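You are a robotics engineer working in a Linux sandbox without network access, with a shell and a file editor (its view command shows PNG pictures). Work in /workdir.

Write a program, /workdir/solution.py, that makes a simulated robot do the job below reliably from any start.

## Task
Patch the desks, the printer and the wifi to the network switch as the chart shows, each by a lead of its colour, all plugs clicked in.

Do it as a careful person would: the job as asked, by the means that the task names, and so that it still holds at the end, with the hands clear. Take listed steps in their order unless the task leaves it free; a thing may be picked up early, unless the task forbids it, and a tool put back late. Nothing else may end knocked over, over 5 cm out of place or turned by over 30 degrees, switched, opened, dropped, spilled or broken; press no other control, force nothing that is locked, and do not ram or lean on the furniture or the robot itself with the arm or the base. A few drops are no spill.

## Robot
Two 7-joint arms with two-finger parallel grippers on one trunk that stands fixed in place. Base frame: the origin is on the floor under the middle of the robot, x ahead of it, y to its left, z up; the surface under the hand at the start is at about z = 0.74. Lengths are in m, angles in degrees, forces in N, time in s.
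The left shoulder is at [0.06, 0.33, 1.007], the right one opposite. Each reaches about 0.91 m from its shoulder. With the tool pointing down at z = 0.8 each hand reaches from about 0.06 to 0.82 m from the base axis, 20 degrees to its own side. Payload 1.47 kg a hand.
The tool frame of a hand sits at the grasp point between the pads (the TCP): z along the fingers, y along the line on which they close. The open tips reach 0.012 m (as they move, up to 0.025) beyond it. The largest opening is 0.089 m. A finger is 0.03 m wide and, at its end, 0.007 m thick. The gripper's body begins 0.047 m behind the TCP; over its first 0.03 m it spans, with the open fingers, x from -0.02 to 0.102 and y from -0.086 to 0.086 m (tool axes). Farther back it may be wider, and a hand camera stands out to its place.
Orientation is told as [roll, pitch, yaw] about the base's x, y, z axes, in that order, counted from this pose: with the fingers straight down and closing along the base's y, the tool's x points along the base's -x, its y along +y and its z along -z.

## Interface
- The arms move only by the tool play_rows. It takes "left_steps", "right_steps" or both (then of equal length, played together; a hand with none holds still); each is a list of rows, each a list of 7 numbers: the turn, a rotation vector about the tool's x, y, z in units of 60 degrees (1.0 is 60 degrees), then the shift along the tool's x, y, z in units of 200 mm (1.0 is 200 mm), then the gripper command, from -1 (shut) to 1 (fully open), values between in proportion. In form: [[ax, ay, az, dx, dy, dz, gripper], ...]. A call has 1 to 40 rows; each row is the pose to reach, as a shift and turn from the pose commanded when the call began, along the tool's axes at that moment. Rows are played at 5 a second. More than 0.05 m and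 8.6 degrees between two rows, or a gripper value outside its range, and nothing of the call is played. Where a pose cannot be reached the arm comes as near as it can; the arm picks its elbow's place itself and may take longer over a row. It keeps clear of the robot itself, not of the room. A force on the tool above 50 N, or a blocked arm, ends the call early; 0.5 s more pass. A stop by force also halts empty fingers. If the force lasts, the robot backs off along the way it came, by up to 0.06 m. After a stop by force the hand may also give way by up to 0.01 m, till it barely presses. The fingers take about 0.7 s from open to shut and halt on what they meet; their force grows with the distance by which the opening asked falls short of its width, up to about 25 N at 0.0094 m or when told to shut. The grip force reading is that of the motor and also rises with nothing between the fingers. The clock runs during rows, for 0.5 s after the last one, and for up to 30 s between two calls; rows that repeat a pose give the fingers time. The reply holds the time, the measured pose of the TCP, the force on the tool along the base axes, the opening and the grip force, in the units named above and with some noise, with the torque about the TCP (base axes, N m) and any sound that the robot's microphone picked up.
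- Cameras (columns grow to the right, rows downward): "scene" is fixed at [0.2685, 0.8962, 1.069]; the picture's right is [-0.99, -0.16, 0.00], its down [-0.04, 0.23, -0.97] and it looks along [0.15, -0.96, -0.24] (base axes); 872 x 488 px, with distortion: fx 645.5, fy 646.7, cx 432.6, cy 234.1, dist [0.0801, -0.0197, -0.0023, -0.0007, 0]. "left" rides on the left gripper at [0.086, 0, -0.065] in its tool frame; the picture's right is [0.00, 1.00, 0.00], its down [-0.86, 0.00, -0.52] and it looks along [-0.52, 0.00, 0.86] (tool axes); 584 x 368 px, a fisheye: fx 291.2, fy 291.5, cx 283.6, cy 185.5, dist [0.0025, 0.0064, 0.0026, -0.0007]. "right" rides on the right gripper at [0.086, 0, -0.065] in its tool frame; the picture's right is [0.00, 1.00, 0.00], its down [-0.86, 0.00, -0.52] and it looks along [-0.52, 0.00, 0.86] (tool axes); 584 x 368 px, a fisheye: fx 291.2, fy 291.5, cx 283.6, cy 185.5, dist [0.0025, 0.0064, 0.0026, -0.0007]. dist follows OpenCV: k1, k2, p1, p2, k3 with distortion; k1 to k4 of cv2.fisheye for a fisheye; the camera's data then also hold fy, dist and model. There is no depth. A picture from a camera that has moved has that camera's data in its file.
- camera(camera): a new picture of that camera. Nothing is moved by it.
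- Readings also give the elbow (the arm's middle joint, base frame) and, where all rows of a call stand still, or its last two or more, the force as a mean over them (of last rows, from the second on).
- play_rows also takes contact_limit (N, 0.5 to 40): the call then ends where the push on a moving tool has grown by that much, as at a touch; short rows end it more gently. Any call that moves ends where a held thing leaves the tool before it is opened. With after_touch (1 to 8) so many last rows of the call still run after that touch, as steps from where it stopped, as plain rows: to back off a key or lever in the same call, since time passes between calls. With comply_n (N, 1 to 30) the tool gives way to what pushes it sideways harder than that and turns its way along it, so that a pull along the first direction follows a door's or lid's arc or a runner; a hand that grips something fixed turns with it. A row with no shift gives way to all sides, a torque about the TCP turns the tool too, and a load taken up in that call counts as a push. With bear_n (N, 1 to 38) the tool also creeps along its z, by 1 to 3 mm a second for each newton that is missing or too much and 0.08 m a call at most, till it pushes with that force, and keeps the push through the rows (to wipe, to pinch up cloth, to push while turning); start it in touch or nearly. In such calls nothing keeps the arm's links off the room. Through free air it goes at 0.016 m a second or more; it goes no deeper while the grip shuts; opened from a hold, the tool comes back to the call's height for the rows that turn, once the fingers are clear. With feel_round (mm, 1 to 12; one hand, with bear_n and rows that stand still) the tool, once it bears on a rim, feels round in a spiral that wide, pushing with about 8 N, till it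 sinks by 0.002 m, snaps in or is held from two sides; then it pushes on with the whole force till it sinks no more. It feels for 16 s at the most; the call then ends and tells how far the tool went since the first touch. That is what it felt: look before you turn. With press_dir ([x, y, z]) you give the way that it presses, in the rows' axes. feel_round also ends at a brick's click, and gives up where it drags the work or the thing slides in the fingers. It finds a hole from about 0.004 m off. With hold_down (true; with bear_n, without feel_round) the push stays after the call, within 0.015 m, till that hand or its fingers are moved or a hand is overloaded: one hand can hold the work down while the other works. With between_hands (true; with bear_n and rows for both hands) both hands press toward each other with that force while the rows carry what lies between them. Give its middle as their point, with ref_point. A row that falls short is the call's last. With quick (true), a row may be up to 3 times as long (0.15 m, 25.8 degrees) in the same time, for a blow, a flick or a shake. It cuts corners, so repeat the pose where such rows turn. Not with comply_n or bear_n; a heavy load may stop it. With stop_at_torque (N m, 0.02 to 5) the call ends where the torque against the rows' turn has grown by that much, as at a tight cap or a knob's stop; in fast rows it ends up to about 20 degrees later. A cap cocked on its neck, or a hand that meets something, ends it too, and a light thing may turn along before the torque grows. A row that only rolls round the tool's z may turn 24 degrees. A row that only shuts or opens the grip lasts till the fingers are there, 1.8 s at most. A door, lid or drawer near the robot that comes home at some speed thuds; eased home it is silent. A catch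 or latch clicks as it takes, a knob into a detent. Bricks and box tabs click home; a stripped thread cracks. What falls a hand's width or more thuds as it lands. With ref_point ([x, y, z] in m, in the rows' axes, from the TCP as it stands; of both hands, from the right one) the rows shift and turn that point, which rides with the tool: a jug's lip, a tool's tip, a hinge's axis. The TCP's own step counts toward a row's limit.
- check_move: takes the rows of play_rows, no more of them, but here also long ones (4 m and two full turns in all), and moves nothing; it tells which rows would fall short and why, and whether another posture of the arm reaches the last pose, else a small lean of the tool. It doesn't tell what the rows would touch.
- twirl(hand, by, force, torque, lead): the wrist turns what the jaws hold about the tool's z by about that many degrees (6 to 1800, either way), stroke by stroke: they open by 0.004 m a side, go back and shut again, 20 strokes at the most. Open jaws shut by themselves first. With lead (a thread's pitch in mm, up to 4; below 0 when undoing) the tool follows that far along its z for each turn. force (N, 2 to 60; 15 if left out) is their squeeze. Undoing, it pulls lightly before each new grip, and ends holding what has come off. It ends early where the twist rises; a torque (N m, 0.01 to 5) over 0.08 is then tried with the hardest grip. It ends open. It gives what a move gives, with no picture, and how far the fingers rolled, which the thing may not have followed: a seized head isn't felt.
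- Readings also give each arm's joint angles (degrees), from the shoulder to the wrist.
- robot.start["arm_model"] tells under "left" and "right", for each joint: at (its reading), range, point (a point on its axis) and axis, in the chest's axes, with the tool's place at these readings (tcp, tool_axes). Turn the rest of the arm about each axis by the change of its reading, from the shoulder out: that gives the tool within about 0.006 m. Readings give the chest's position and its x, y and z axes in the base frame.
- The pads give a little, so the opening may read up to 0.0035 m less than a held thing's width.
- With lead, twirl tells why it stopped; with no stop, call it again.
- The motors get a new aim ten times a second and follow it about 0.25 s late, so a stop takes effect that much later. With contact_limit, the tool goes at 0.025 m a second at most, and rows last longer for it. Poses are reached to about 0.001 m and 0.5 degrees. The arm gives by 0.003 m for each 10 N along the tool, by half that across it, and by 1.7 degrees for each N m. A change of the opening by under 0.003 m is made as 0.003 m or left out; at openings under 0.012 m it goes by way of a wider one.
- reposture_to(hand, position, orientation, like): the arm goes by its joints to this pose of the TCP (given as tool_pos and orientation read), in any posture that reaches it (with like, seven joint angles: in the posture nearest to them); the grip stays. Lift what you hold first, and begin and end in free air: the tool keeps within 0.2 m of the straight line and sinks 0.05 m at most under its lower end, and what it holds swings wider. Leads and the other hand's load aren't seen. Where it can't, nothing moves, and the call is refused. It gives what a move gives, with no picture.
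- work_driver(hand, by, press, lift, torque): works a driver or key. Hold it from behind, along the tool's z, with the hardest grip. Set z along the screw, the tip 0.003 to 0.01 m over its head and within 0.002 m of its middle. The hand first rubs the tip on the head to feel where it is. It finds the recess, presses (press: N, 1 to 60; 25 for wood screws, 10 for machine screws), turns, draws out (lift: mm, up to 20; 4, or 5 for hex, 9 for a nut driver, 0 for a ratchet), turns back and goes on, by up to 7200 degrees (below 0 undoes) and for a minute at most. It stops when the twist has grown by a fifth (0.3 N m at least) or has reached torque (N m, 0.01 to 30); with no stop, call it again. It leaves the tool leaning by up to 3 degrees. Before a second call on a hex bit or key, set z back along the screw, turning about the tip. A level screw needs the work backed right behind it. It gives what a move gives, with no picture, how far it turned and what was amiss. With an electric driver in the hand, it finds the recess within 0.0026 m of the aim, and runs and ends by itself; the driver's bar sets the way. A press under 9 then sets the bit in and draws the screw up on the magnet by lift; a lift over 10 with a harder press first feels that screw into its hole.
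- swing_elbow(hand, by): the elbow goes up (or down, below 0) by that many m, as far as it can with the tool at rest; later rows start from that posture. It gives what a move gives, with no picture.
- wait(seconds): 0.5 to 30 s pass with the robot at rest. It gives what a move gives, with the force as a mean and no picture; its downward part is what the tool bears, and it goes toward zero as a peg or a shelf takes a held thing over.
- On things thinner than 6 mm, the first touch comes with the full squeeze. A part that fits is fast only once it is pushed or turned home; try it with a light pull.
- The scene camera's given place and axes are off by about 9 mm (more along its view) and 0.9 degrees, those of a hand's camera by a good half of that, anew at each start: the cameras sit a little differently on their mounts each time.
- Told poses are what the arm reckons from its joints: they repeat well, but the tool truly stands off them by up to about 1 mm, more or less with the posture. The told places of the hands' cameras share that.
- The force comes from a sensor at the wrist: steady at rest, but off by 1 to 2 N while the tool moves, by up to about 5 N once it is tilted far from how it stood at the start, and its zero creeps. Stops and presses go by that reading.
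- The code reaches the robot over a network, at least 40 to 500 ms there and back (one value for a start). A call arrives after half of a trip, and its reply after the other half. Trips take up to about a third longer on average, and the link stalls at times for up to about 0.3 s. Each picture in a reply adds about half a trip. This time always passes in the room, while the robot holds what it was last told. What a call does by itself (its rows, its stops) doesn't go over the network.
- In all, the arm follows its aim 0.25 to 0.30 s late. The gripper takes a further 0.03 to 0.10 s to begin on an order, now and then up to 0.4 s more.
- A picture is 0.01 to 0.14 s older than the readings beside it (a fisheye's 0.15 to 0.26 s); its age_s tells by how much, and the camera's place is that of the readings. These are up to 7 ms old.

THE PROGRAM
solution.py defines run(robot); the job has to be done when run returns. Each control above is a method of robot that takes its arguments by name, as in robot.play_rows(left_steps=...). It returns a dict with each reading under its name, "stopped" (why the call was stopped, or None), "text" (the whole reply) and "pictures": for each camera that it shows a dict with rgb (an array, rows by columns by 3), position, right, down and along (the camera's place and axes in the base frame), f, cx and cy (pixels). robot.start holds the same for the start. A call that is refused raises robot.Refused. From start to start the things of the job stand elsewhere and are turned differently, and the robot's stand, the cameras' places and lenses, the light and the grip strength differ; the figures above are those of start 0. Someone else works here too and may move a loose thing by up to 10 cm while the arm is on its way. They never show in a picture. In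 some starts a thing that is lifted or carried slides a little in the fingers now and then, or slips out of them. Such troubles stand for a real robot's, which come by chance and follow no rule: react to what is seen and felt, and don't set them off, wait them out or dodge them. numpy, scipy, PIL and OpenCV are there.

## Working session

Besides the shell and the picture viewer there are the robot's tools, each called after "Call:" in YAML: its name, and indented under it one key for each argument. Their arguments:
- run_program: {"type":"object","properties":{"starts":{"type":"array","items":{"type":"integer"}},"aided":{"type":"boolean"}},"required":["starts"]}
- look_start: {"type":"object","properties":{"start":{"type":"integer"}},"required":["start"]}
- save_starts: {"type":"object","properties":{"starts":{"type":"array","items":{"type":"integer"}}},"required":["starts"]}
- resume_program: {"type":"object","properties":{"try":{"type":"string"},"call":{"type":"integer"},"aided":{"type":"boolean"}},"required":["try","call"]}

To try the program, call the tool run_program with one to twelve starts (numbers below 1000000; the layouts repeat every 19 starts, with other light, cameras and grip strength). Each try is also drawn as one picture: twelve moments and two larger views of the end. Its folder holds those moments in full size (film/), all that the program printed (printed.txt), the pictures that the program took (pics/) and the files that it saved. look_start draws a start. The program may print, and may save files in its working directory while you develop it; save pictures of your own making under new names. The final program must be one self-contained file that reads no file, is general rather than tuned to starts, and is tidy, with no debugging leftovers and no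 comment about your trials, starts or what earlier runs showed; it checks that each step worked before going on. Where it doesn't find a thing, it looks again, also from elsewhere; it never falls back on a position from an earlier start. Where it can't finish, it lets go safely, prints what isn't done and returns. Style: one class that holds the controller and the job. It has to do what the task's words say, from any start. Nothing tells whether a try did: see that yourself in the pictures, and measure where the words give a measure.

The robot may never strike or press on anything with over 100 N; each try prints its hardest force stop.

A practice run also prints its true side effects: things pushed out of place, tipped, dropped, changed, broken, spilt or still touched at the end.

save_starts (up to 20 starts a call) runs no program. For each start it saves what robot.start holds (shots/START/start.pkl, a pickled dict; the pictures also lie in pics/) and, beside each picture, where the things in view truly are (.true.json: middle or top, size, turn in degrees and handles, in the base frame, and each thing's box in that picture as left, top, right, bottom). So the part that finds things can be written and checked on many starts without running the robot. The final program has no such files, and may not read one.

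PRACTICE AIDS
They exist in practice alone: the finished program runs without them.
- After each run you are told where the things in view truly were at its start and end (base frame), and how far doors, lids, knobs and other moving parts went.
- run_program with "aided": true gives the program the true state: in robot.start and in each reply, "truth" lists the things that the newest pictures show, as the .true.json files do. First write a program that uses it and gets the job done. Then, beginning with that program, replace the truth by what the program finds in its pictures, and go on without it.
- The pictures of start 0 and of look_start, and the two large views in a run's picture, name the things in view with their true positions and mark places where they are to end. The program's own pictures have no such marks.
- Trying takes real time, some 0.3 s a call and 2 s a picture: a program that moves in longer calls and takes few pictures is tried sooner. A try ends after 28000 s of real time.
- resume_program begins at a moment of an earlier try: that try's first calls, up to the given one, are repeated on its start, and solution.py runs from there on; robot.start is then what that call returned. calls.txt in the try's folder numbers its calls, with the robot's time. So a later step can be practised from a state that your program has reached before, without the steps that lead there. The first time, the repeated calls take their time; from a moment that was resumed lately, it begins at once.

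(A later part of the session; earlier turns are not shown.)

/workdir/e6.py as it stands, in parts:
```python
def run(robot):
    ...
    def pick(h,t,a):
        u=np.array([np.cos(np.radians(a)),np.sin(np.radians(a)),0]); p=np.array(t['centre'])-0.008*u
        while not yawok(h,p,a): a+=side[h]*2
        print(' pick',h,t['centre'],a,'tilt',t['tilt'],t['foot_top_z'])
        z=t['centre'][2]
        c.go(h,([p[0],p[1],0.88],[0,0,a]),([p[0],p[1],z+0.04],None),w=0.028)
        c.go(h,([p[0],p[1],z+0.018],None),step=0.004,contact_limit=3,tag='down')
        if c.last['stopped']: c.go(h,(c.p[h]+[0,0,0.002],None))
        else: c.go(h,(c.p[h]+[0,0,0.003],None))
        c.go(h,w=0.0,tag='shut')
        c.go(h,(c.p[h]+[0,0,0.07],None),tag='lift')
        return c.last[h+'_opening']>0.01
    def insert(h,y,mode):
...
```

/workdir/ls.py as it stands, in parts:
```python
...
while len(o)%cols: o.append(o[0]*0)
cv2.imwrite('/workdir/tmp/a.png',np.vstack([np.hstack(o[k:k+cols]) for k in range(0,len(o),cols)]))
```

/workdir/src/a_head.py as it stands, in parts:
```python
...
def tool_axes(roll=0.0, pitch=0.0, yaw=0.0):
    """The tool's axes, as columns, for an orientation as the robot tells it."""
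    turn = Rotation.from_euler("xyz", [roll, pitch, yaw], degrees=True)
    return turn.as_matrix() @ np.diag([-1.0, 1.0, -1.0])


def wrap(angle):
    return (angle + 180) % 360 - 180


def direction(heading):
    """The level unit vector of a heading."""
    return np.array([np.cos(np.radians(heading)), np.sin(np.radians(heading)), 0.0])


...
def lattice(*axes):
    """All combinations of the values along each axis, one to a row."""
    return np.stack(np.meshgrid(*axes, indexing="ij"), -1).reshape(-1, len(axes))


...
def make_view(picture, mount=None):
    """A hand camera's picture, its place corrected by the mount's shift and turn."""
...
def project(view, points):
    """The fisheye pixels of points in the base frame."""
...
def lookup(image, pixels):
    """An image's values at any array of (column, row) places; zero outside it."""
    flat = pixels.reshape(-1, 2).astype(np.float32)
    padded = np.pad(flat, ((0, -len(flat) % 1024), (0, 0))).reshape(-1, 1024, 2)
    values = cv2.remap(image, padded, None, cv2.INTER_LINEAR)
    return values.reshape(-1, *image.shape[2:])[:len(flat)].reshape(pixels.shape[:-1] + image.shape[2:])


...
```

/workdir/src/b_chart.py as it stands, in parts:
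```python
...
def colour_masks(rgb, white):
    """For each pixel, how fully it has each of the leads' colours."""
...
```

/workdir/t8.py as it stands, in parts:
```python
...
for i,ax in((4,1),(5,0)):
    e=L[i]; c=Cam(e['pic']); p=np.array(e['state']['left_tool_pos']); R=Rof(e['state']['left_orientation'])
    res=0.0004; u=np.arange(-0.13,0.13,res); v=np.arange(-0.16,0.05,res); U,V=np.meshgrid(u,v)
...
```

```bash
cd /workdir; cat > src/c_leads.py <<'E'


# ---------------------------------------------------------------- leads

def outline_mask(view, corners, margin):
    """The pixels covered by the convex body with these corners."""
    edges = [np.linspace(a, b, 7) for a, b in itertools.combinations(corners, 2)]
    hull = cv2.convexHull(np.int32(project(view, np.concatenate(edges))))
    mask = cv2.fillConvexPoly(np.zeros(view.rgb.shape[:2], np.uint8), hull, 1)
    return cv2.dilate(mask, np.ones((2 * margin + 1,) * 2, np.uint8))


def add_layers(view, boxes, middle, tool, opening):
    """Note in a view the leads' colours, what is not hidden, and where the boxes are."""
    position, axes = tool
    tip = 0.012 + (TIP_LENGTH - 0.012) * np.sqrt(max(1 - (opening / FULL_OPENING) ** 2, 0))
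    rows, columns = np.indices(view.rgb.shape[:2])
    seen = np.hypot(columns - view.middle[0], rows - view.middle[1]) < 0.95 * view.focal[0]
    for side in (1, -1):
        finger = lattice([-0.016, 0.016], side * (opening / 2 + np.array([0, 0.012])), [tip, -0.05])
        link = lattice([-0.016, 0.016], side * (opening / 2 + np.array([0, 0.05])), [tip - 0.045, -0.06])
        for part in (finger, link):
            seen &= outline_mask(view, position + part @ axes.T, 6) == 0
    boxed = sum(outline_mask(view, box[:3] + lattice([0, BOX_SIZE[0]], [-BOX_SIZE[1] / 2, BOX_SIZE[1] / 2],
                                                      [-PORT_HEIGHT, BOX_SIZE[2] - PORT_HEIGHT]), 1) for box in boxes.values()) > 0
    bench = project(view, middle + lattice(np.arange(-0.33, 0, 0.005), np.arange(-0.42, 0.42, 0.005), [0.0]))
    table = lookup(view.rgb, bench[lookup(np.float32(seen), bench) > 0.9])
    greyness = table.min(1) / (table.max(1) + 1)
    white = np.median(table[greyness > 0.85 * np.percentile(greyness, 75)], axis=0)
    view.layers = np.dstack([colour_masks(view.rgb, white), seen, boxed]).astype(np.float32)
    view.face_x = middle[0]
    return view


def colours_at(view, points):
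    """The leads' colours that a view shows at points, and whether it can see these."""
    layers = lookup(view.layers, project(view, points))
    return layers[..., :4], (layers[..., 4] > 0.99) & ((points[..., 0] < view.face_x) | (layers[..., 5] < 0.01))


def carve(views, points):
    """How surely each colour of lead is at the points: no view may show bare ground there."""
    flat = points.reshape(-1, 3)
    filled, count = np.ones(len(flat), np.float32), np.zeros(len(flat), np.float32)
    total = np.zeros((len(flat), len(COLOURS)), np.float32)
    for view in views:
        sight = flat - view.centre
        live = np.flatnonzero((filled > 0.05) & (np.hypot(sight[:, 0], sight[:, 1]) < -1.3 * sight[:, 2]))
        if len(live):
            colours, seen = colours_at(view, flat[live])
            live, colours = live[seen], colours[seen]
            filled[live] = np.minimum(filled[live], colours.sum(-1))
            total[live] += colours
            count[live] += 1
    shares = total / (total.sum(-1, keepdims=True) + 1e-6)
    return (shares * (filled * (count >= 2))[:, None]).reshape(points.shape[:-1] + (len(COLOURS),))


def make_map(views, low, high, cell):
    """The leads in a block of space over the table, as a grid of x, y, height and colour."""
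    axes = [np.arange(low[0], high[0], cell), np.arange(low[1], high[1], cell), TABLE_Z + np.arange(0.0025, 0.052, 0.004)]
    points = lattice(*axes).reshape(*map(len, axes), 3)
    return SimpleNamespace(low=np.array(low[:2]), cell=cell, heights=axes[2], grid=carve(views, points))


def map_values(bench, plan, points):
    """A plan of the bench, read at points of the base frame."""
    return lookup(plan, ((points[..., :2] - bench.low) / bench.cell)[..., ::-1])


def plug_axes(poses):
    """A plug's forward, left and up; a pose is its body's middle and its roll, pitch and heading."""
    return Rotation.from_euler("xyz", poses[..., 3:], degrees=True).as_matrix()


def plug_scores(views, colour, poses):
    """How well plugs at these poses fill a colour's outlines in the views, up to 1."""
    spots, runs = [], []
    for run, count in enumerate((6, 4, 2)):
        for signs in itertools.product((-1, 1), repeat=2):
            spots += [np.insert(np.array(signs, float), run, along) for along in np.linspace(-0.75, 0.75, count)]
            runs += [np.eye(3)[run]] * count
    spots, runs = np.array(spots), np.array(runs)
    outward = spots * (1 - runs)
    bands = np.resize([0.002, 0.0008], len(spots))[:, None]
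    core = np.vstack([lattice([-0.008, 0, 0.008], [-0.003, 0.003], [0.0]), lattice([-0.018, -0.022, -0.026], [0.0], [0.0]),
                      lattice([0.019, 0.022], [-0.003, 0.003], [0.0])])
    core_weights = np.repeat([1 / 6, 1 / 3, -1 / 4], [6, 3, 4])
    axes, centres = plug_axes(poses), poses[:, None, :3]
    total, weight = 0.0, 0.0
    for view in views:
        camera = (view.centre - centres) @ axes
        on_outline = (outward * camera > BODY / 2).sum(-1) == 1
        normal = np.cross(runs, camera)
        normal *= (np.sign((normal * outward).sum(-1)) / (np.linalg.norm(normal, axis=-1) + 1e-9))[..., None]
        local = np.concatenate([spots * BODY / 2 - bands * normal, spots * BODY / 2 + bands * normal,
                                np.broadcast_to(core, (len(poses), *core.shape))], axis=1)
        colours, seen = colours_at(view, centres + local @ axes.transpose(0, 2, 1))
        inside, outside, middle = np.split(colours[..., colour], [len(spots), 2 * len(spots)], axis=1)
        contrast = ((inside - outside) * on_outline).sum(1) / np.maximum(on_outline.sum(1), 1)
        usable = seen.all(1) * (0.01 / np.sum((view.centre - centres[:, 0]) ** 2, axis=1)) ** 2
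        total, weight = total + usable * (0.6 * contrast + 0.2 * middle @ core_weights), weight + usable
    return total / (weight + 1e-9)


def fit_plug(views, colour, pose, spread, rounds=6, tries=120):
    """Refine a plug's pose by drawing poses around the best ones; gives the pose and its score."""
    draw = np.random.default_rng(0)
    for _ in range(rounds):
        poses = pose + spread * draw.standard_normal((tries, 6))
        poses[0] = pose
        axes = plug_axes(poses)
        poses[:, 2] = np.maximum(poses[:, 2], TABLE_Z - 0.0005 + np.abs(axes[:, 2]) @ BODY / 2)
        best = poses[np.argsort(-plug_scores(views, colour, poses))[:tries // 8]]
        pose, spread = best.mean(0), 0.35 * spread + 0.75 * best.std(0)
    return pose, plug_scores(views, colour, pose[None])[0]


def find_plugs(views, bench, colour, count):
    """The likeliest loose plugs of a colour on the bench, at most so many."""
    offsets = lattice(*[bench.cell * np.arange(-13, 14)] * 2)
    headings = np.arange(-180, 180, 15)
    layers = [1, 3, 5, 7]
    matches = []
    for heading in headings:
        along, across = offsets @ direction(heading)[:2], np.abs(offsets @ direction(heading + 90)[:2])
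        parts = (((np.abs(along) < 0.012) & (across < 0.0065), 1.0), ((along < -0.012) & (along > -0.026) & (across < 0.0025), 0.2),
                 ((along > 0.016) & (along < 0.026) & (across < 0.0065), -0.4), ((np.abs(along) < 0.022) & (np.abs(across - 0.011) < 0.002), -0.3))
        kernel = sum(weight * part / part.sum() for part, weight in parts).reshape(27, 27).astype(np.float32)
        matches.append(cv2.filter2D(np.ascontiguousarray(bench.grid[:, :, layers, colour]), -1, kernel))
    matches = np.array(matches)
    best = matches.max((0, 3))
    plugs = []
    for _ in range(count + 3):
        i, j = np.unravel_index(best.argmax(), best.shape)
        if best[i, j] < 0.4:
            break
        cv2.circle(best, (int(j), int(i)), round(0.012 / bench.cell), 0, -1)
        turn, layer = np.unravel_index(matches[:, i, j].argmax(), (len(headings), len(layers)))
        pose = np.array([*(bench.low + bench.cell * np.array([i, j])), bench.heights[layers[layer]], 0, 0, headings[turn]])
        near = sorted(views, key=lambda view: np.linalg.norm(view.centre - pose[:3]))[:4]
        pose, score = fit_plug(near, colour, pose, np.array([0.002, 0.002, 0.003, 12, 5, 7]), rounds=5, tries=80)
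        plugs.append(SimpleNamespace(colour=colour, pose=pose, score=score))
    kept = []
    for plug in sorted(plugs, key=lambda plug: -plug.score):
        if plug.score > 0.3 and all(np.linalg.norm(plug.pose[:3] - other.pose[:3]) > 0.012 for other in kept):
            kept.append(plug)
    return kept[:count]
E
cat > vz.py <<'E'
import pickle,time,sys,json
for f in ('a_head','b_chart','c_leads'): exec(open(f'/workdir/src/{f}.py').read())
np.set_printoptions(precision=3,suppress=True,linewidth=200)
PAL=np.array([[255,120,40],[40,200,40],[0,220,255],[40,40,255]],np.float32)
def draw(bench,plugs=(),paths=(),k=2):
    E=bench.grid.max(2); im=np.clip(E@PAL,0,255).astype(np.uint8)
    im=cv2.resize(im,None,fx=k,fy=k,interpolation=cv2.INTER_LINEAR)
    px=lambda p:np.int32(((np.asarray(p)[...,:2]-bench.low)/bench.cell+0.5)[...,::-1]*k*8)
    for p in paths: cv2.polylines(im,[px(p)],False,(255,255,255),1,cv2.LINE_AA,3)
    for p in plugs:
        A=plug_axes(p.pose); c=np.array([[-1,-1,0],[1,-1,0],[1.9,0,0],[1,1,0],[-1,1,0]])*BODY/2
        cv2.polylines(im,[px(p.pose[:3]+c@plug_axes(p.pose*[1,1,1,0,1,1]).T)],True,(255,255,255),1,cv2.LINE_AA,3)
    im=im[::-1,::-1].copy()
    for p in plugs:
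        u=px(p.pose[:3])//8; cv2.putText(im,f'{p.score*100:.0f}',(int(im.shape[1]-u[0]-8),int(im.shape[0]-u[1]-26)),0,0.4,(200,200,200),1)
    return im
def tile(ims,cols,name='/workdir/tmp/a.png'):
    H=max(i.shape[0] for i in ims); W=max(i.shape[1] for i in ims)
    ims=[np.pad(i,((0,H+2-i.shape[0]),(0,W+2-i.shape[1]),(0,0)),constant_values=90) for i in ims]
    while len(ims)%cols: ims.append(ims[0]*0)
    cv2.imwrite(name,np.vstack([np.hstack(ims[k:k+cols]) for k in range(0,len(ims),cols)]))
def mkview(e,b,m,mid):
    h=e['cam']; S=e['state']
    return add_layers(make_view(e['pic'],m[h]),b,mid,(np.array(S[h+'_tool_pos']),tool_axes(*S[h+'_orientation'])),S[h+'_opening'])
E
cat > t14.py <<'E'
from vz import *
cal=pickle.load(open('data/cal2.pkl','rb')); ims=[]
for s in map(int,sys.argv[1:]):
    L=pickle.load(open(f'data/{s}.pkl','rb')); b,m=cal[s]; mid=np.array([b['panel'][0],(b['panel'][1]+b['switch'][1])/2,TABLE_Z])
    t=time.time(); V=[mkview(e,b,m,mid) for e in L[10:14]]; t1=time.time()
    B=make_map(V,mid+[-0.40,-0.45,0],mid+[0.1,0.45,0],0.002); t2=time.time()
    P=[p for c,n in enumerate((6,6,2,2)) for p in find_plugs(V,B,c,n)]; t3=time.time()
    T=[t for t in json.load(open(f'shots/{s}/pics/000_scene.true.json'))['things'] if 'plug' in t['name']]
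    e=[]
    for t_ in T:
        p=min(P,key=lambda p:np.linalg.norm(p.pose[:3]-t_['centre'])); d=(p.pose[:3]-t_['centre'])@plug_axes(p.pose*[1,1,1,0,0,1])
        e.append([*(d*1e3),wrap(2*(p.pose[5]-t_['yaw']-90))/2])
    e=np.array(e)
    print(s,len(P),'score',np.round([min(p.score for p in P),max(p.score for p in P)],2),'med',np.median(e,0).round(1),'max',np.abs(e).max(0).round(1),np.round([t1-t,t2-t1,t3-t2],1))
    ims.append(draw(B,P))
tile(ims[:6],2)
E
python3 t14.py 0 3 10 15 2 7 1 4 5 6 8 9 11 12 13 14 16 17 18
```

```text
0 14 score [0.42 0.75] med [-3.7  0.3  1.4 -0.3] max [ 8.  39.7  4.7 89.8] [0.1 0.5 2.8]
3 14 score [0.53 0.8 ] med [-4.6  0.4  1.5  0.4] max [ 5.8 40.8  3.3  1.4] [0.1 0.4 2.8]
10 14 score [0.38 0.74] med [-2.8  1.   1.5 -1.6] max [ 67.4 199.6  11.8  36.4] [0.1 0.4 2.8]
15 14 score [0.38 0.72] med [-3.2 -0.7  1.2 -0.7] max [ 89.8 114.    7.4  80.2] [0.1 0.4 2.7]
2 16 score [0.64 0.78] med [-3.3  1.   1.2 -0.4] max [ 4.4  1.7  2.3 88.5] [0.1 0.4 2.7]
7 13 score [0.51 0.75] med [-3.2 -0.4  1.  -0.7] max [ 77.  127.    2.7  21.7] [0.1 0.4 2.7]
1 16 score [0.34 0.77] med [ -3.8 -20.8   1.7  -1.9] max [111.1 131.1   4.   81.6] [0.1 0.3 2.8]
4 12 score [0.55 0.76] med [-3.3  0.3  0.9  0. ] max [143.6 157.3   2.2  36.2] [0.1 0.4 2.8]
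5 14 score [0.54 0.75] med [-4.5 -0.6  1.4 -0.5] max [21.8 31.4  6.2  2. ] [0.1 0.4 2.8]
6 14 score [0.46 0.75] med [-2.5 -1.   1.2  0.9] max [139.5 165.5   1.7  13.7] [0.1 0.4 2.8]
8 15 score [0.44 0.74] med [-3.9  0.5  1.5 -0.7] max [153.7  38.4   4.   41.3] [0.1 0.3 2.8]
9 14 score [0.56 0.77] med [-3.4 -0.5  0.8 -1.1] max [35.3 74.8  1.5  3.4] [0.1 0.4 2.7]
11 15 score [0.41 0.78] med [-3.9  0.2  1.3  0. ] max [197.5 173.4   2.4  22.5] [0.1 0.4 2.7]
12 14 score [0.51 0.75] med [-4.   0.2  1.3 -0.9] max [25.3 97.3  5.  61.3] [0.1 0.3 2.7]
13 13 score [0.49 0.78] med [-5.3  0.7  1.   0.1] max [127.2  74.5   4.6  22.9] [0.1 0.4 2.6]
14 13 score [0.61 0.76] med [-3.7  0.5  0.8 -0.5] max [4.8 1.1 2.3 1.6] [0.1 0.4 2.7]
16 16 score [0.52 0.79] med [-2.7  1.2  1.5 -0.7] max [188.8  38.3   2.8  40.7] [0.1 0.4 2.8]
17 16 score [0.5  0.74] med [-3.9  0.7  1.1 -0.2] max [4.6 1.2 2.2 1. ] [0.1 0.4 2.8]
18 16 score [0.53 0.79] med [-3.5 -0.9  1.8 -0.9] max [ 16.6 115.    5.6  30. ] [0.1 0.4 2.8]
```

View /workdir/tmp/a.png

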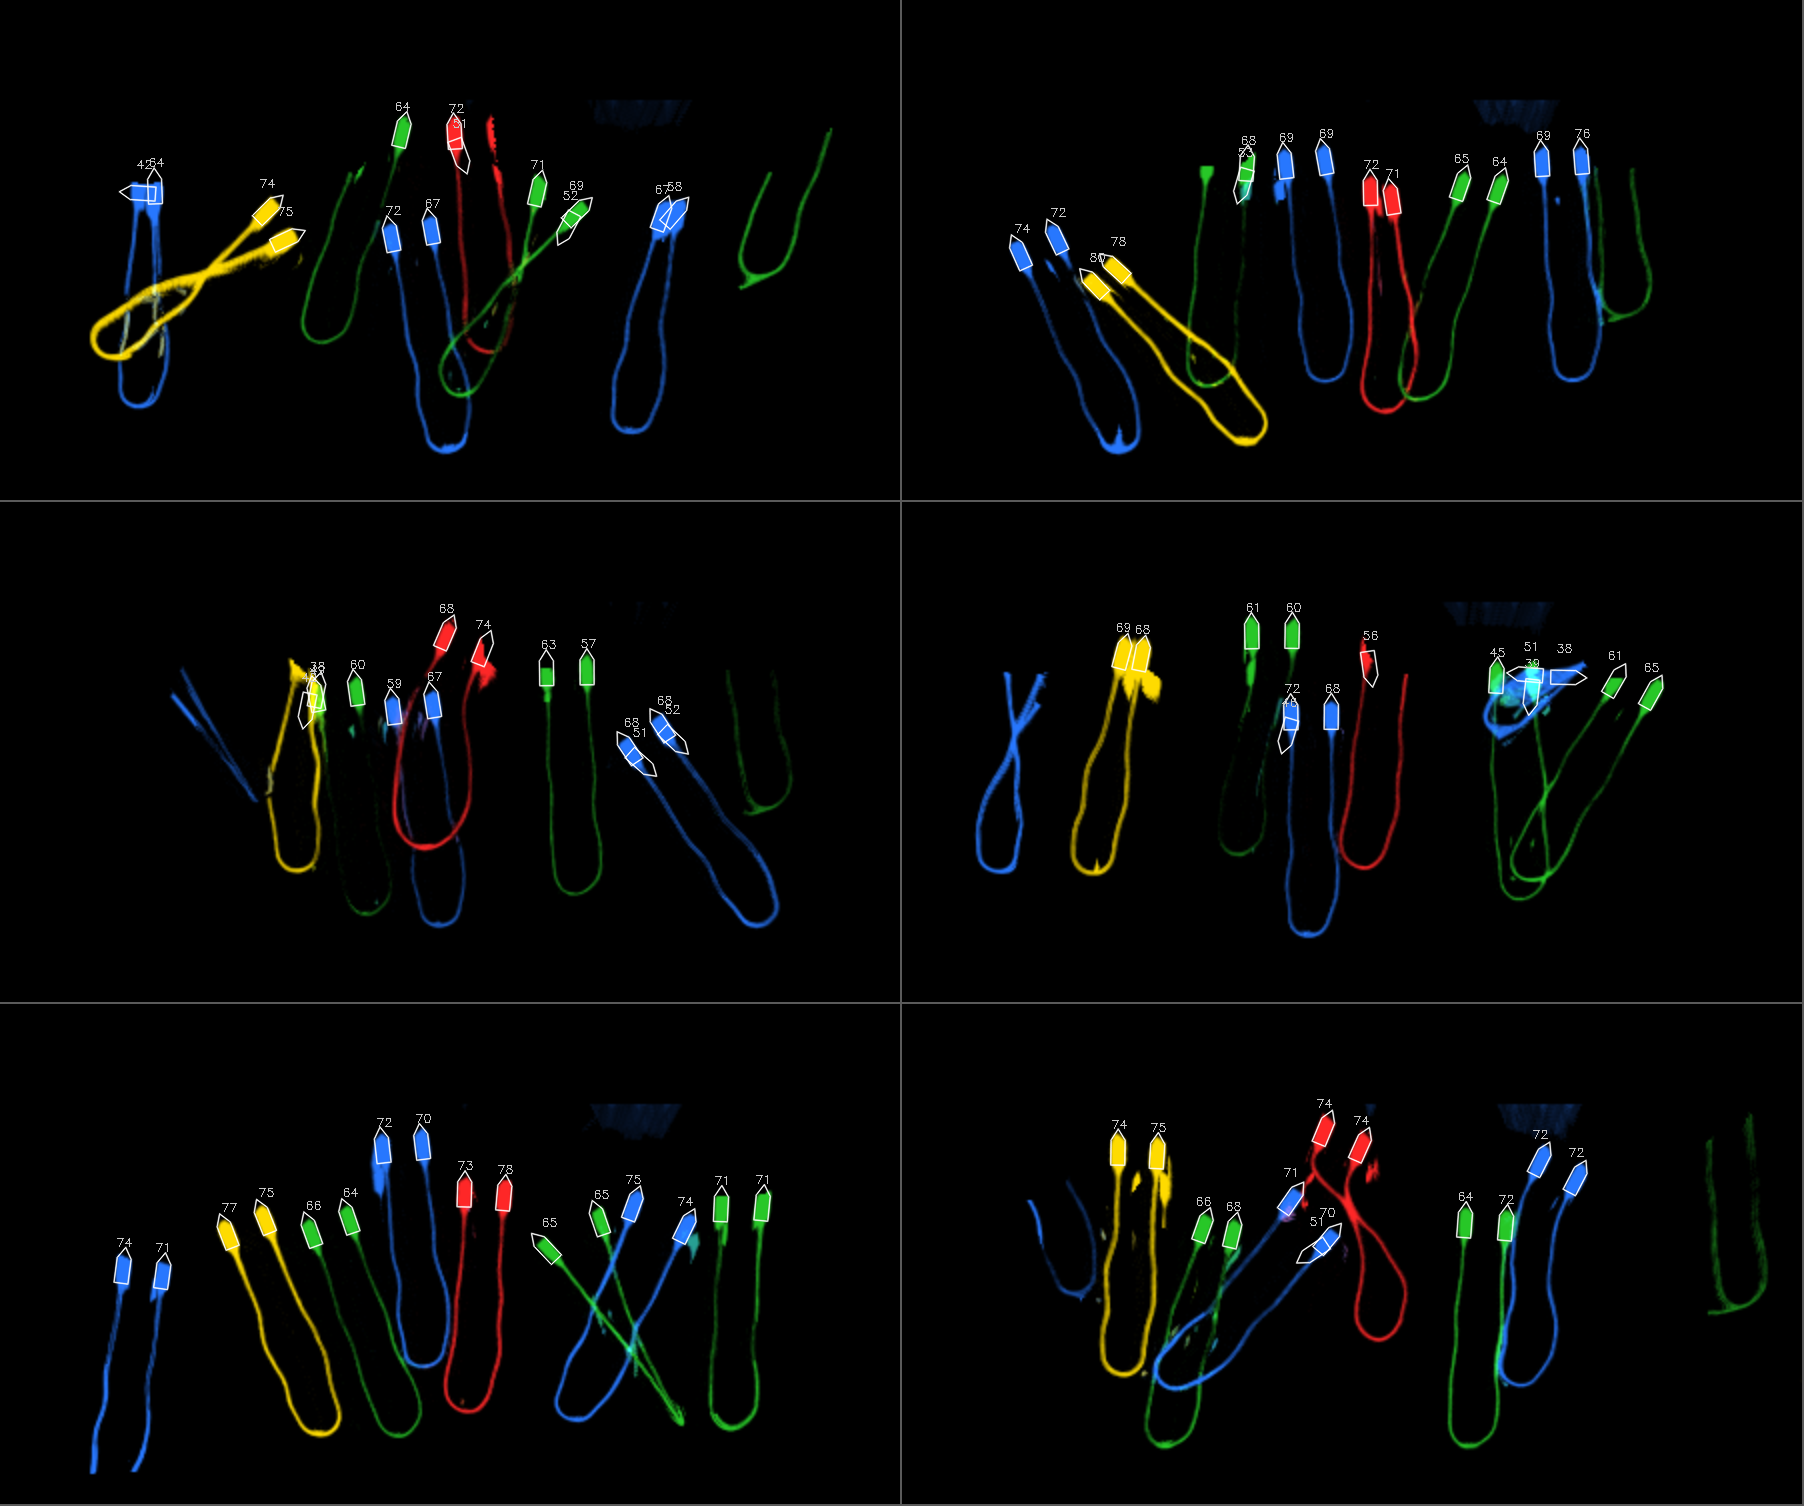

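```bash
cd /workdir; cat > t15.py <<'E'
from vz import *
cal=pickle.load(open('data/cal2.pkl','rb')); ims=[]
for s,i,k in((2,8,0),(2,8,1),(0,8,8),(17,8,0),(17,9,6),(10,9,6)):
    L=pickle.load(open(f'data/{s}.pkl','rb')); b,m=cal[s]
    v=make_view(L[i]['pic'],m[L[i]['cam']])
    t=[t for t in json.load(open(f'shots/{s}/pics/000_scene.true.json'))['things'] if 'plug' in t['name']][k]
    u,w=np.meshgrid(0.02-np.arange(200)*0.0002,0.03-np.arange(350)*0.0002)
    P=np.array(t['centre'])*[1,1,0]+[0,0,0.752]+u[...,None]*direction(t['yaw']+180)+w[...,None]*direction(t['yaw']+90)
    im=(255*(lookup(v.rgb,project(v,P))[...,::-1]/255)**0.7).astype(np.uint8).copy()
    for y in range(0,350,25): cv2.line(im,(0,y),(30 if y!=150 else 200,y),(0,0,255),1)
    for x in range(0,200,25): cv2.line(im,(x,0),(x,12),(0,0,255),1)
    print((v.centre-t['centre']))
    ims.append(im)
tile(ims,6)
E
python3 t15.py
```

```text
[-0.042  0.067  0.204]
[-0.047  0.107  0.204]
[-0.063  0.047  0.201]
[0.067 0.091 0.202]
[ 0.007 -0.023  0.196]
[-0.011 -0.034  0.193]
```

View /workdir/tmp/a.png

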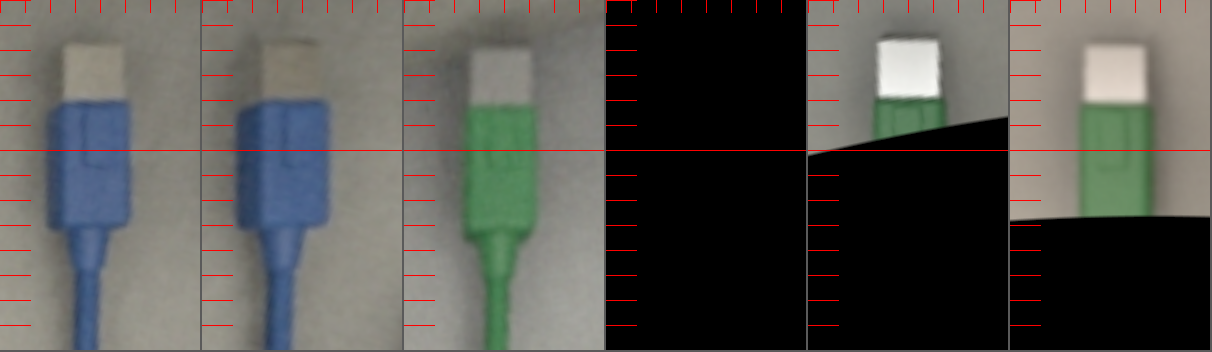

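```bash
cd /workdir; ls; ls src runs
```

```text
__pycache__
data
e1.py
e2.py
e3.py
e4.py
e5.py
e6.py
geo.py
lib0.py
lib1.py
ls.py
mk.sh
mont.py
pics
ports.py
ports2.py
runs
sheet.py
shots
solution.py
src
start0
t1.py
t10.py
t11.py
t12.py
t13.py
t14.py
t15.py
t2.py
t3.py
t4.py
t5.py
t6.py
t7.py
t8.py
t9.py
tmp
vz.py
runs:
002_start0
003_start0
004_start0
005_start0
005_start1
005_start17
005_start2
006_start0
006_start1
006_start10
006_start11
006_start2
006_start3
006_start4
006_start5
006_start6
006_start7
006_start8
006_start9
007_start12
007_start13
007_start14
007_start15
007_start16
007_start17
007_start18
008_start0
009_start0
009_start10
009_start17
009_start2
009_start7

src:
a_head.py
b_chart.py
c_leads.py
```

```bash
cd /workdir; cat src/a_head.py
```

```text
"""Patch the panel to the network switch as the chart shows.

The hand cameras are calibrated on the two rows of ports and the chart is read.
Then, plug by plug, the bench is surveyed, the leads are traced, and a plug is
measured from close by, picked up and pushed home until it clicks. A plug that is
covered, out of reach or on its side is first moved to a clear spot.
"""
import itertools
from types import SimpleNamespace

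import cv2
import numpy as np
from scipy.optimize import least_squares, linear_sum_assignment
from scipy.spatial.transform import Rotation

HANDS = ("left", "right")
SIDE = {"left": 1, "right": -1}
COLOURS = ("blue", "green", "yellow", "red")
UP = np.array([0.0, 0.0, 1.0])

# The equipment. Lengths are in m, angles in degrees, forces in N.
TABLE_Z = 0.74
PORTS = 8
PORT_PITCH = 0.028
PORT_HEIGHT = 0.040                     # above the table
BOX_SIZE = (0.085, 0.25, 0.075)         # depth, width, height
BENCH_DEPTH = 0.35                      # free table in front of the boxes
BENCH_HALF_WIDTH = 0.445                # free table to each side of their middle
BODY = np.array([0.025, 0.014, 0.012])  # a plug's coloured body: length, width, height
NOSE_LENGTH = 0.012
BOOT_LENGTH = 0.010
CORD_RADIUS = 0.0025
CORD_LENGTH = 0.42

# The robot.
SHOULDER = np.array([0.06, 0.33])
REACH = 0.70                            # from the shoulder, with the fingers down
FULL_OPENING = 0.089
TIP_LENGTH = 0.0245                     # from the TCP to the nearly shut finger tips
CAMERA_IN_TOOL = np.array([0.086, 0.0, -0.065])
CAMERA_TILT = 31.0


# ---------------------------------------------------------------- geometry

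def tool_axes(roll=0.0, pitch=0.0, yaw=0.0):
    """The tool's axes, as columns, for an orientation as the robot tells it."""
    turn = Rotation.from_euler("xyz", [roll, pitch, yaw], degrees=True)
    return turn.as_matrix() @ np.diag([-1.0, 1.0, -1.0])


def wrap(angle):
    return (angle + 180) % 360 - 180


def direction(heading):
    """The level unit vector of a heading."""
    return np.array([np.cos(np.radians(heading)), np.sin(np.radians(heading)), 0.0])


def heading_of(vector):
    return np.degrees(np.arctan2(vector[1], vector[0]))


def lattice(*axes):
    """All combinations of the values along each axis, one to a row."""
    return np.stack(np.meshgrid(*axes, indexing="ij"), -1).reshape(-1, len(axes))


def port_place(box, port, right=0.0, down=0.0):
    """A point on a box's face, counted from the middle of one of its ports."""
    across, down = np.broadcast_arrays((port - (PORTS - 1) / 2) * PORT_PITCH + right, down)
    return box[:3] - across[..., None] * direction(box[3] + 90) - down[..., None] * UP


def inside_box(box, points, margin=0.0):
    """Whether points lie in a box, given by the middle of its ports and its heading."""
    offset = points - box[:3]
    depth, across = offset @ direction(box[3]), offset @ direction(box[3] + 90)
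    return ((depth > -margin) & (depth < BOX_SIZE[0] + margin)
            & (np.abs(across) < BOX_SIZE[1] / 2 + margin)
            & (offset[..., 2] < BOX_SIZE[2] - PORT_HEIGHT + margin))


# ---------------------------------------------------------------- cameras

def make_view(picture, mount=None):
    """A hand camera's picture, its place corrected by the mount's shift and turn."""
    left, _, right = np.linalg.svd(np.array([picture[k] for k in ("right", "down", "along")]).T)
    view = SimpleNamespace(
        rgb=np.asarray(picture["rgb"], np.float32), told_axes=left @ right,
        told_centre=np.array(picture["position"], float), dist=np.array(picture["dist"]),
        focal=np.array([picture["f"], picture["fy"]]),
        middle=np.array([picture["cx"], picture["cy"]]))
    return remount(view, np.zeros(6) if mount is None else mount)


def remount(view, mount):
    view.centre = view.told_centre + view.told_axes @ mount[:3]
    view.axes = view.told_axes @ Rotation.from_rotvec(mount[3:]).as_matrix()
    return view


def project(view, points):
    """The fisheye pixels of points in the base frame."""
    local = (points - view.centre) @ view.axes
    radius = np.hypot(local[..., 0], local[..., 1])
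    angle = np.arctan2(radius, local[..., 2])
    bent = angle * np.polyval([*view.dist[::-1], 1.0], angle * angle)
    return local[..., :2] * (bent / np.maximum(radius, 1e-9))[..., None] * view.focal + view.middle


def lookup(image, pixels):
    """An image's values at any array of (column, row) places; zero outside it."""
    flat = pixels.reshape(-1, 2).astype(np.float32)
    padded = np.pad(flat, ((0, -len(flat) % 1024), (0, 0))).reshape(-1, 1024, 2)
    values = cv2.remap(image, padded, None, cv2.INTER_LINEAR)
    return values.reshape(-1, *image.shape[2:])[:len(flat)].reshape(pixels.shape[:-1] + image.shape[2:])


def brightness(view, points):
    """The picture's red and green at points; blue would drown the switch's print."""
    return lookup(view.rgb, project(view, points))[..., :2].mean(-1)


# ---------------------------------------------------------------- ports

def port_template(kind, cell, blur):
    """A port: dark on the white panel, a bright frame on the dark switch."""
    fine = 8
    across, up = (np.abs(np.arange(-n * fine - fine // 2, n * fine + fine // 2) + 0.5) * cell / fine
                  for n in (round(0.011 / cell), round(0.009 / cell)))
    outside = np.maximum(across[None] - 0.007, up[:, None] - 0.005)
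    if kind == "panel":
        shades = np.where(outside < 0, 0.0, 1.0)
    else:
        shades = np.select([outside < -0.0003, outside < 0.0005], [0.25, 1.0], 0.0)
    shades = cv2.resize(shades.astype(np.float32), None, fx=1 / fine, fy=1 / fine,
                        interpolation=cv2.INTER_AREA)
    return cv2.GaussianBlur(shades, (0, 0), blur / cell)


def find_box(view, kind):
    """Search a picture for a row of ports; give the match and the box's rough place."""
    cell, level = 0.001, TABLE_Z + PORT_HEIGHT
    ys, zs = view.centre[1] + 0.4 - cell * np.arange(800), level + 0.02 - cell * np.arange(40)
    grid_y, grid_z = np.meshgrid(ys, zs)
    step = round(PORT_PITCH / cell)
    best = (-1.0, None)
    for x in np.arange(view.centre[0] + 0.12, view.centre[0] + 0.5, 0.008):
        face = brightness(view, np.stack([np.full_like(grid_y, x), grid_y, grid_z], -1))
        template = port_template(kind, cell, np.hypot(x - view.centre[0], view.centre[2] - level) / view.focal[0])
        match = cv2.dilate(cv2.matchTemplate(face, template, cv2.TM_CCOEFF_NORMED), np.ones((5, 3), np.uint8))
        width = match.shape[1] - (PORTS - 1) * step
        comb = sum(match[:, k * step:k * step + width] for k in range(PORTS)) / PORTS
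        row, column = np.unravel_index(comb.argmax(), comb.shape)
        if comb[row, column] > best[0]:
            y = ys[column + template.shape[1] // 2] - (PORTS - 1) / 2 * PORT_PITCH
            ray = np.array([x, y, zs[row + template.shape[0] // 2]]) - view.centre
            best = (comb[row, column], np.append(view.centre + ray * (level - view.centre[2]) / ray[2], 0.0))
    return best


def measure_ports(view, box, kind, search):
    """The pixels of the ports that a picture shows well, near where they are expected."""
    cell = 0.0004
    right, down = (cell * np.arange(-n, n + 1) for n in (round((h + search) / cell) for h in (0.011, 0.009)))
    found = []
    for port in range(PORTS):
        place = port_place(box, port)
        pixel, sight = project(view, place), place - view.centre
        distance = np.linalg.norm(sight)
        if np.any(np.abs(pixel - view.middle) > view.middle - 20) or sight @ direction(box[3]) < 0.45 * distance:
            continue
        face = brightness(view, port_place(box, port, right[None], down[:, None]))
        match = cv2.matchTemplate(face, port_template(kind, cell, distance / view.focal[0]), cv2.TM_CCOEFF_NORMED)
        row, column = np.unravel_index(match.argmax(), match.shape)
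        if match[row, column] < (0.9 if kind == "panel" else 0.6) \
                or not (0 < row < match.shape[0] - 1 and 0 < column < match.shape[1] - 1):
            continue
        shift = []
        for line, k in ((match[row], column), (match[:, column], row)):
            before, peak, after = line[k - 1:k + 2]
            shift.append(cell * (k - (len(line) - 1) / 2 + 0.5 * (before - after) / min(before - 2 * peak + after, -1e-9)))
        found.append((port, project(view, port_place(box, port, *shift))))
    return found


def calibrate(views, boxes, mounts):
    """Fit the boxes' places and the cameras' mounts to the ports in the views.

    Gives the boxes, the mounts and how many ports of each box agree with the fit.
    """
    def unpack(values):
        return dict(zip(boxes, values[:8].reshape(2, 4))), dict(zip(HANDS, values[8:].reshape(2, 6)))

    def misses(values):
        placed, mounted = unpack(values)
        return [project(remount(view, mounted[view.hand]), port_place(placed[kind], ports)) - pixels
                for view, kind, ports, pixels in seen]

    def residuals(values):
        miss = np.concatenate([np.zeros((0, 2)), *misses(values)]).ravel()
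        return np.concatenate([
            miss / (1 + (miss / (search * 250)) ** 2) ** 0.25,
            (values[8:].reshape(2, 6) / np.repeat([0.004, 0.007], 3)).ravel(),
            (values[[2, 6]] - TABLE_Z - PORT_HEIGHT) / 0.0001, values[[3, 7]] / 0.3])

    values = np.concatenate([*boxes.values(), *mounts.values()])
    for search in (0.012, 0.008, 0.004):
        placed, mounted = unpack(values)
        seen = []
        for view, kind in itertools.product(views, boxes):
            found = measure_ports(remount(view, mounted[view.hand]), placed[kind], kind, search)
            if len(found) >= 3:
                seen.append((view, kind, *map(np.array, zip(*found))))
        values = least_squares(residuals, values, x_scale="jac").x
    agreed = dict.fromkeys(boxes, 0)
    for (_, kind, _, _), miss in zip(seen, misses(values)):
        agreed[kind] += int(np.sum(np.linalg.norm(miss, axis=1) < 2.0))
    return (*unpack(values), agreed)
```

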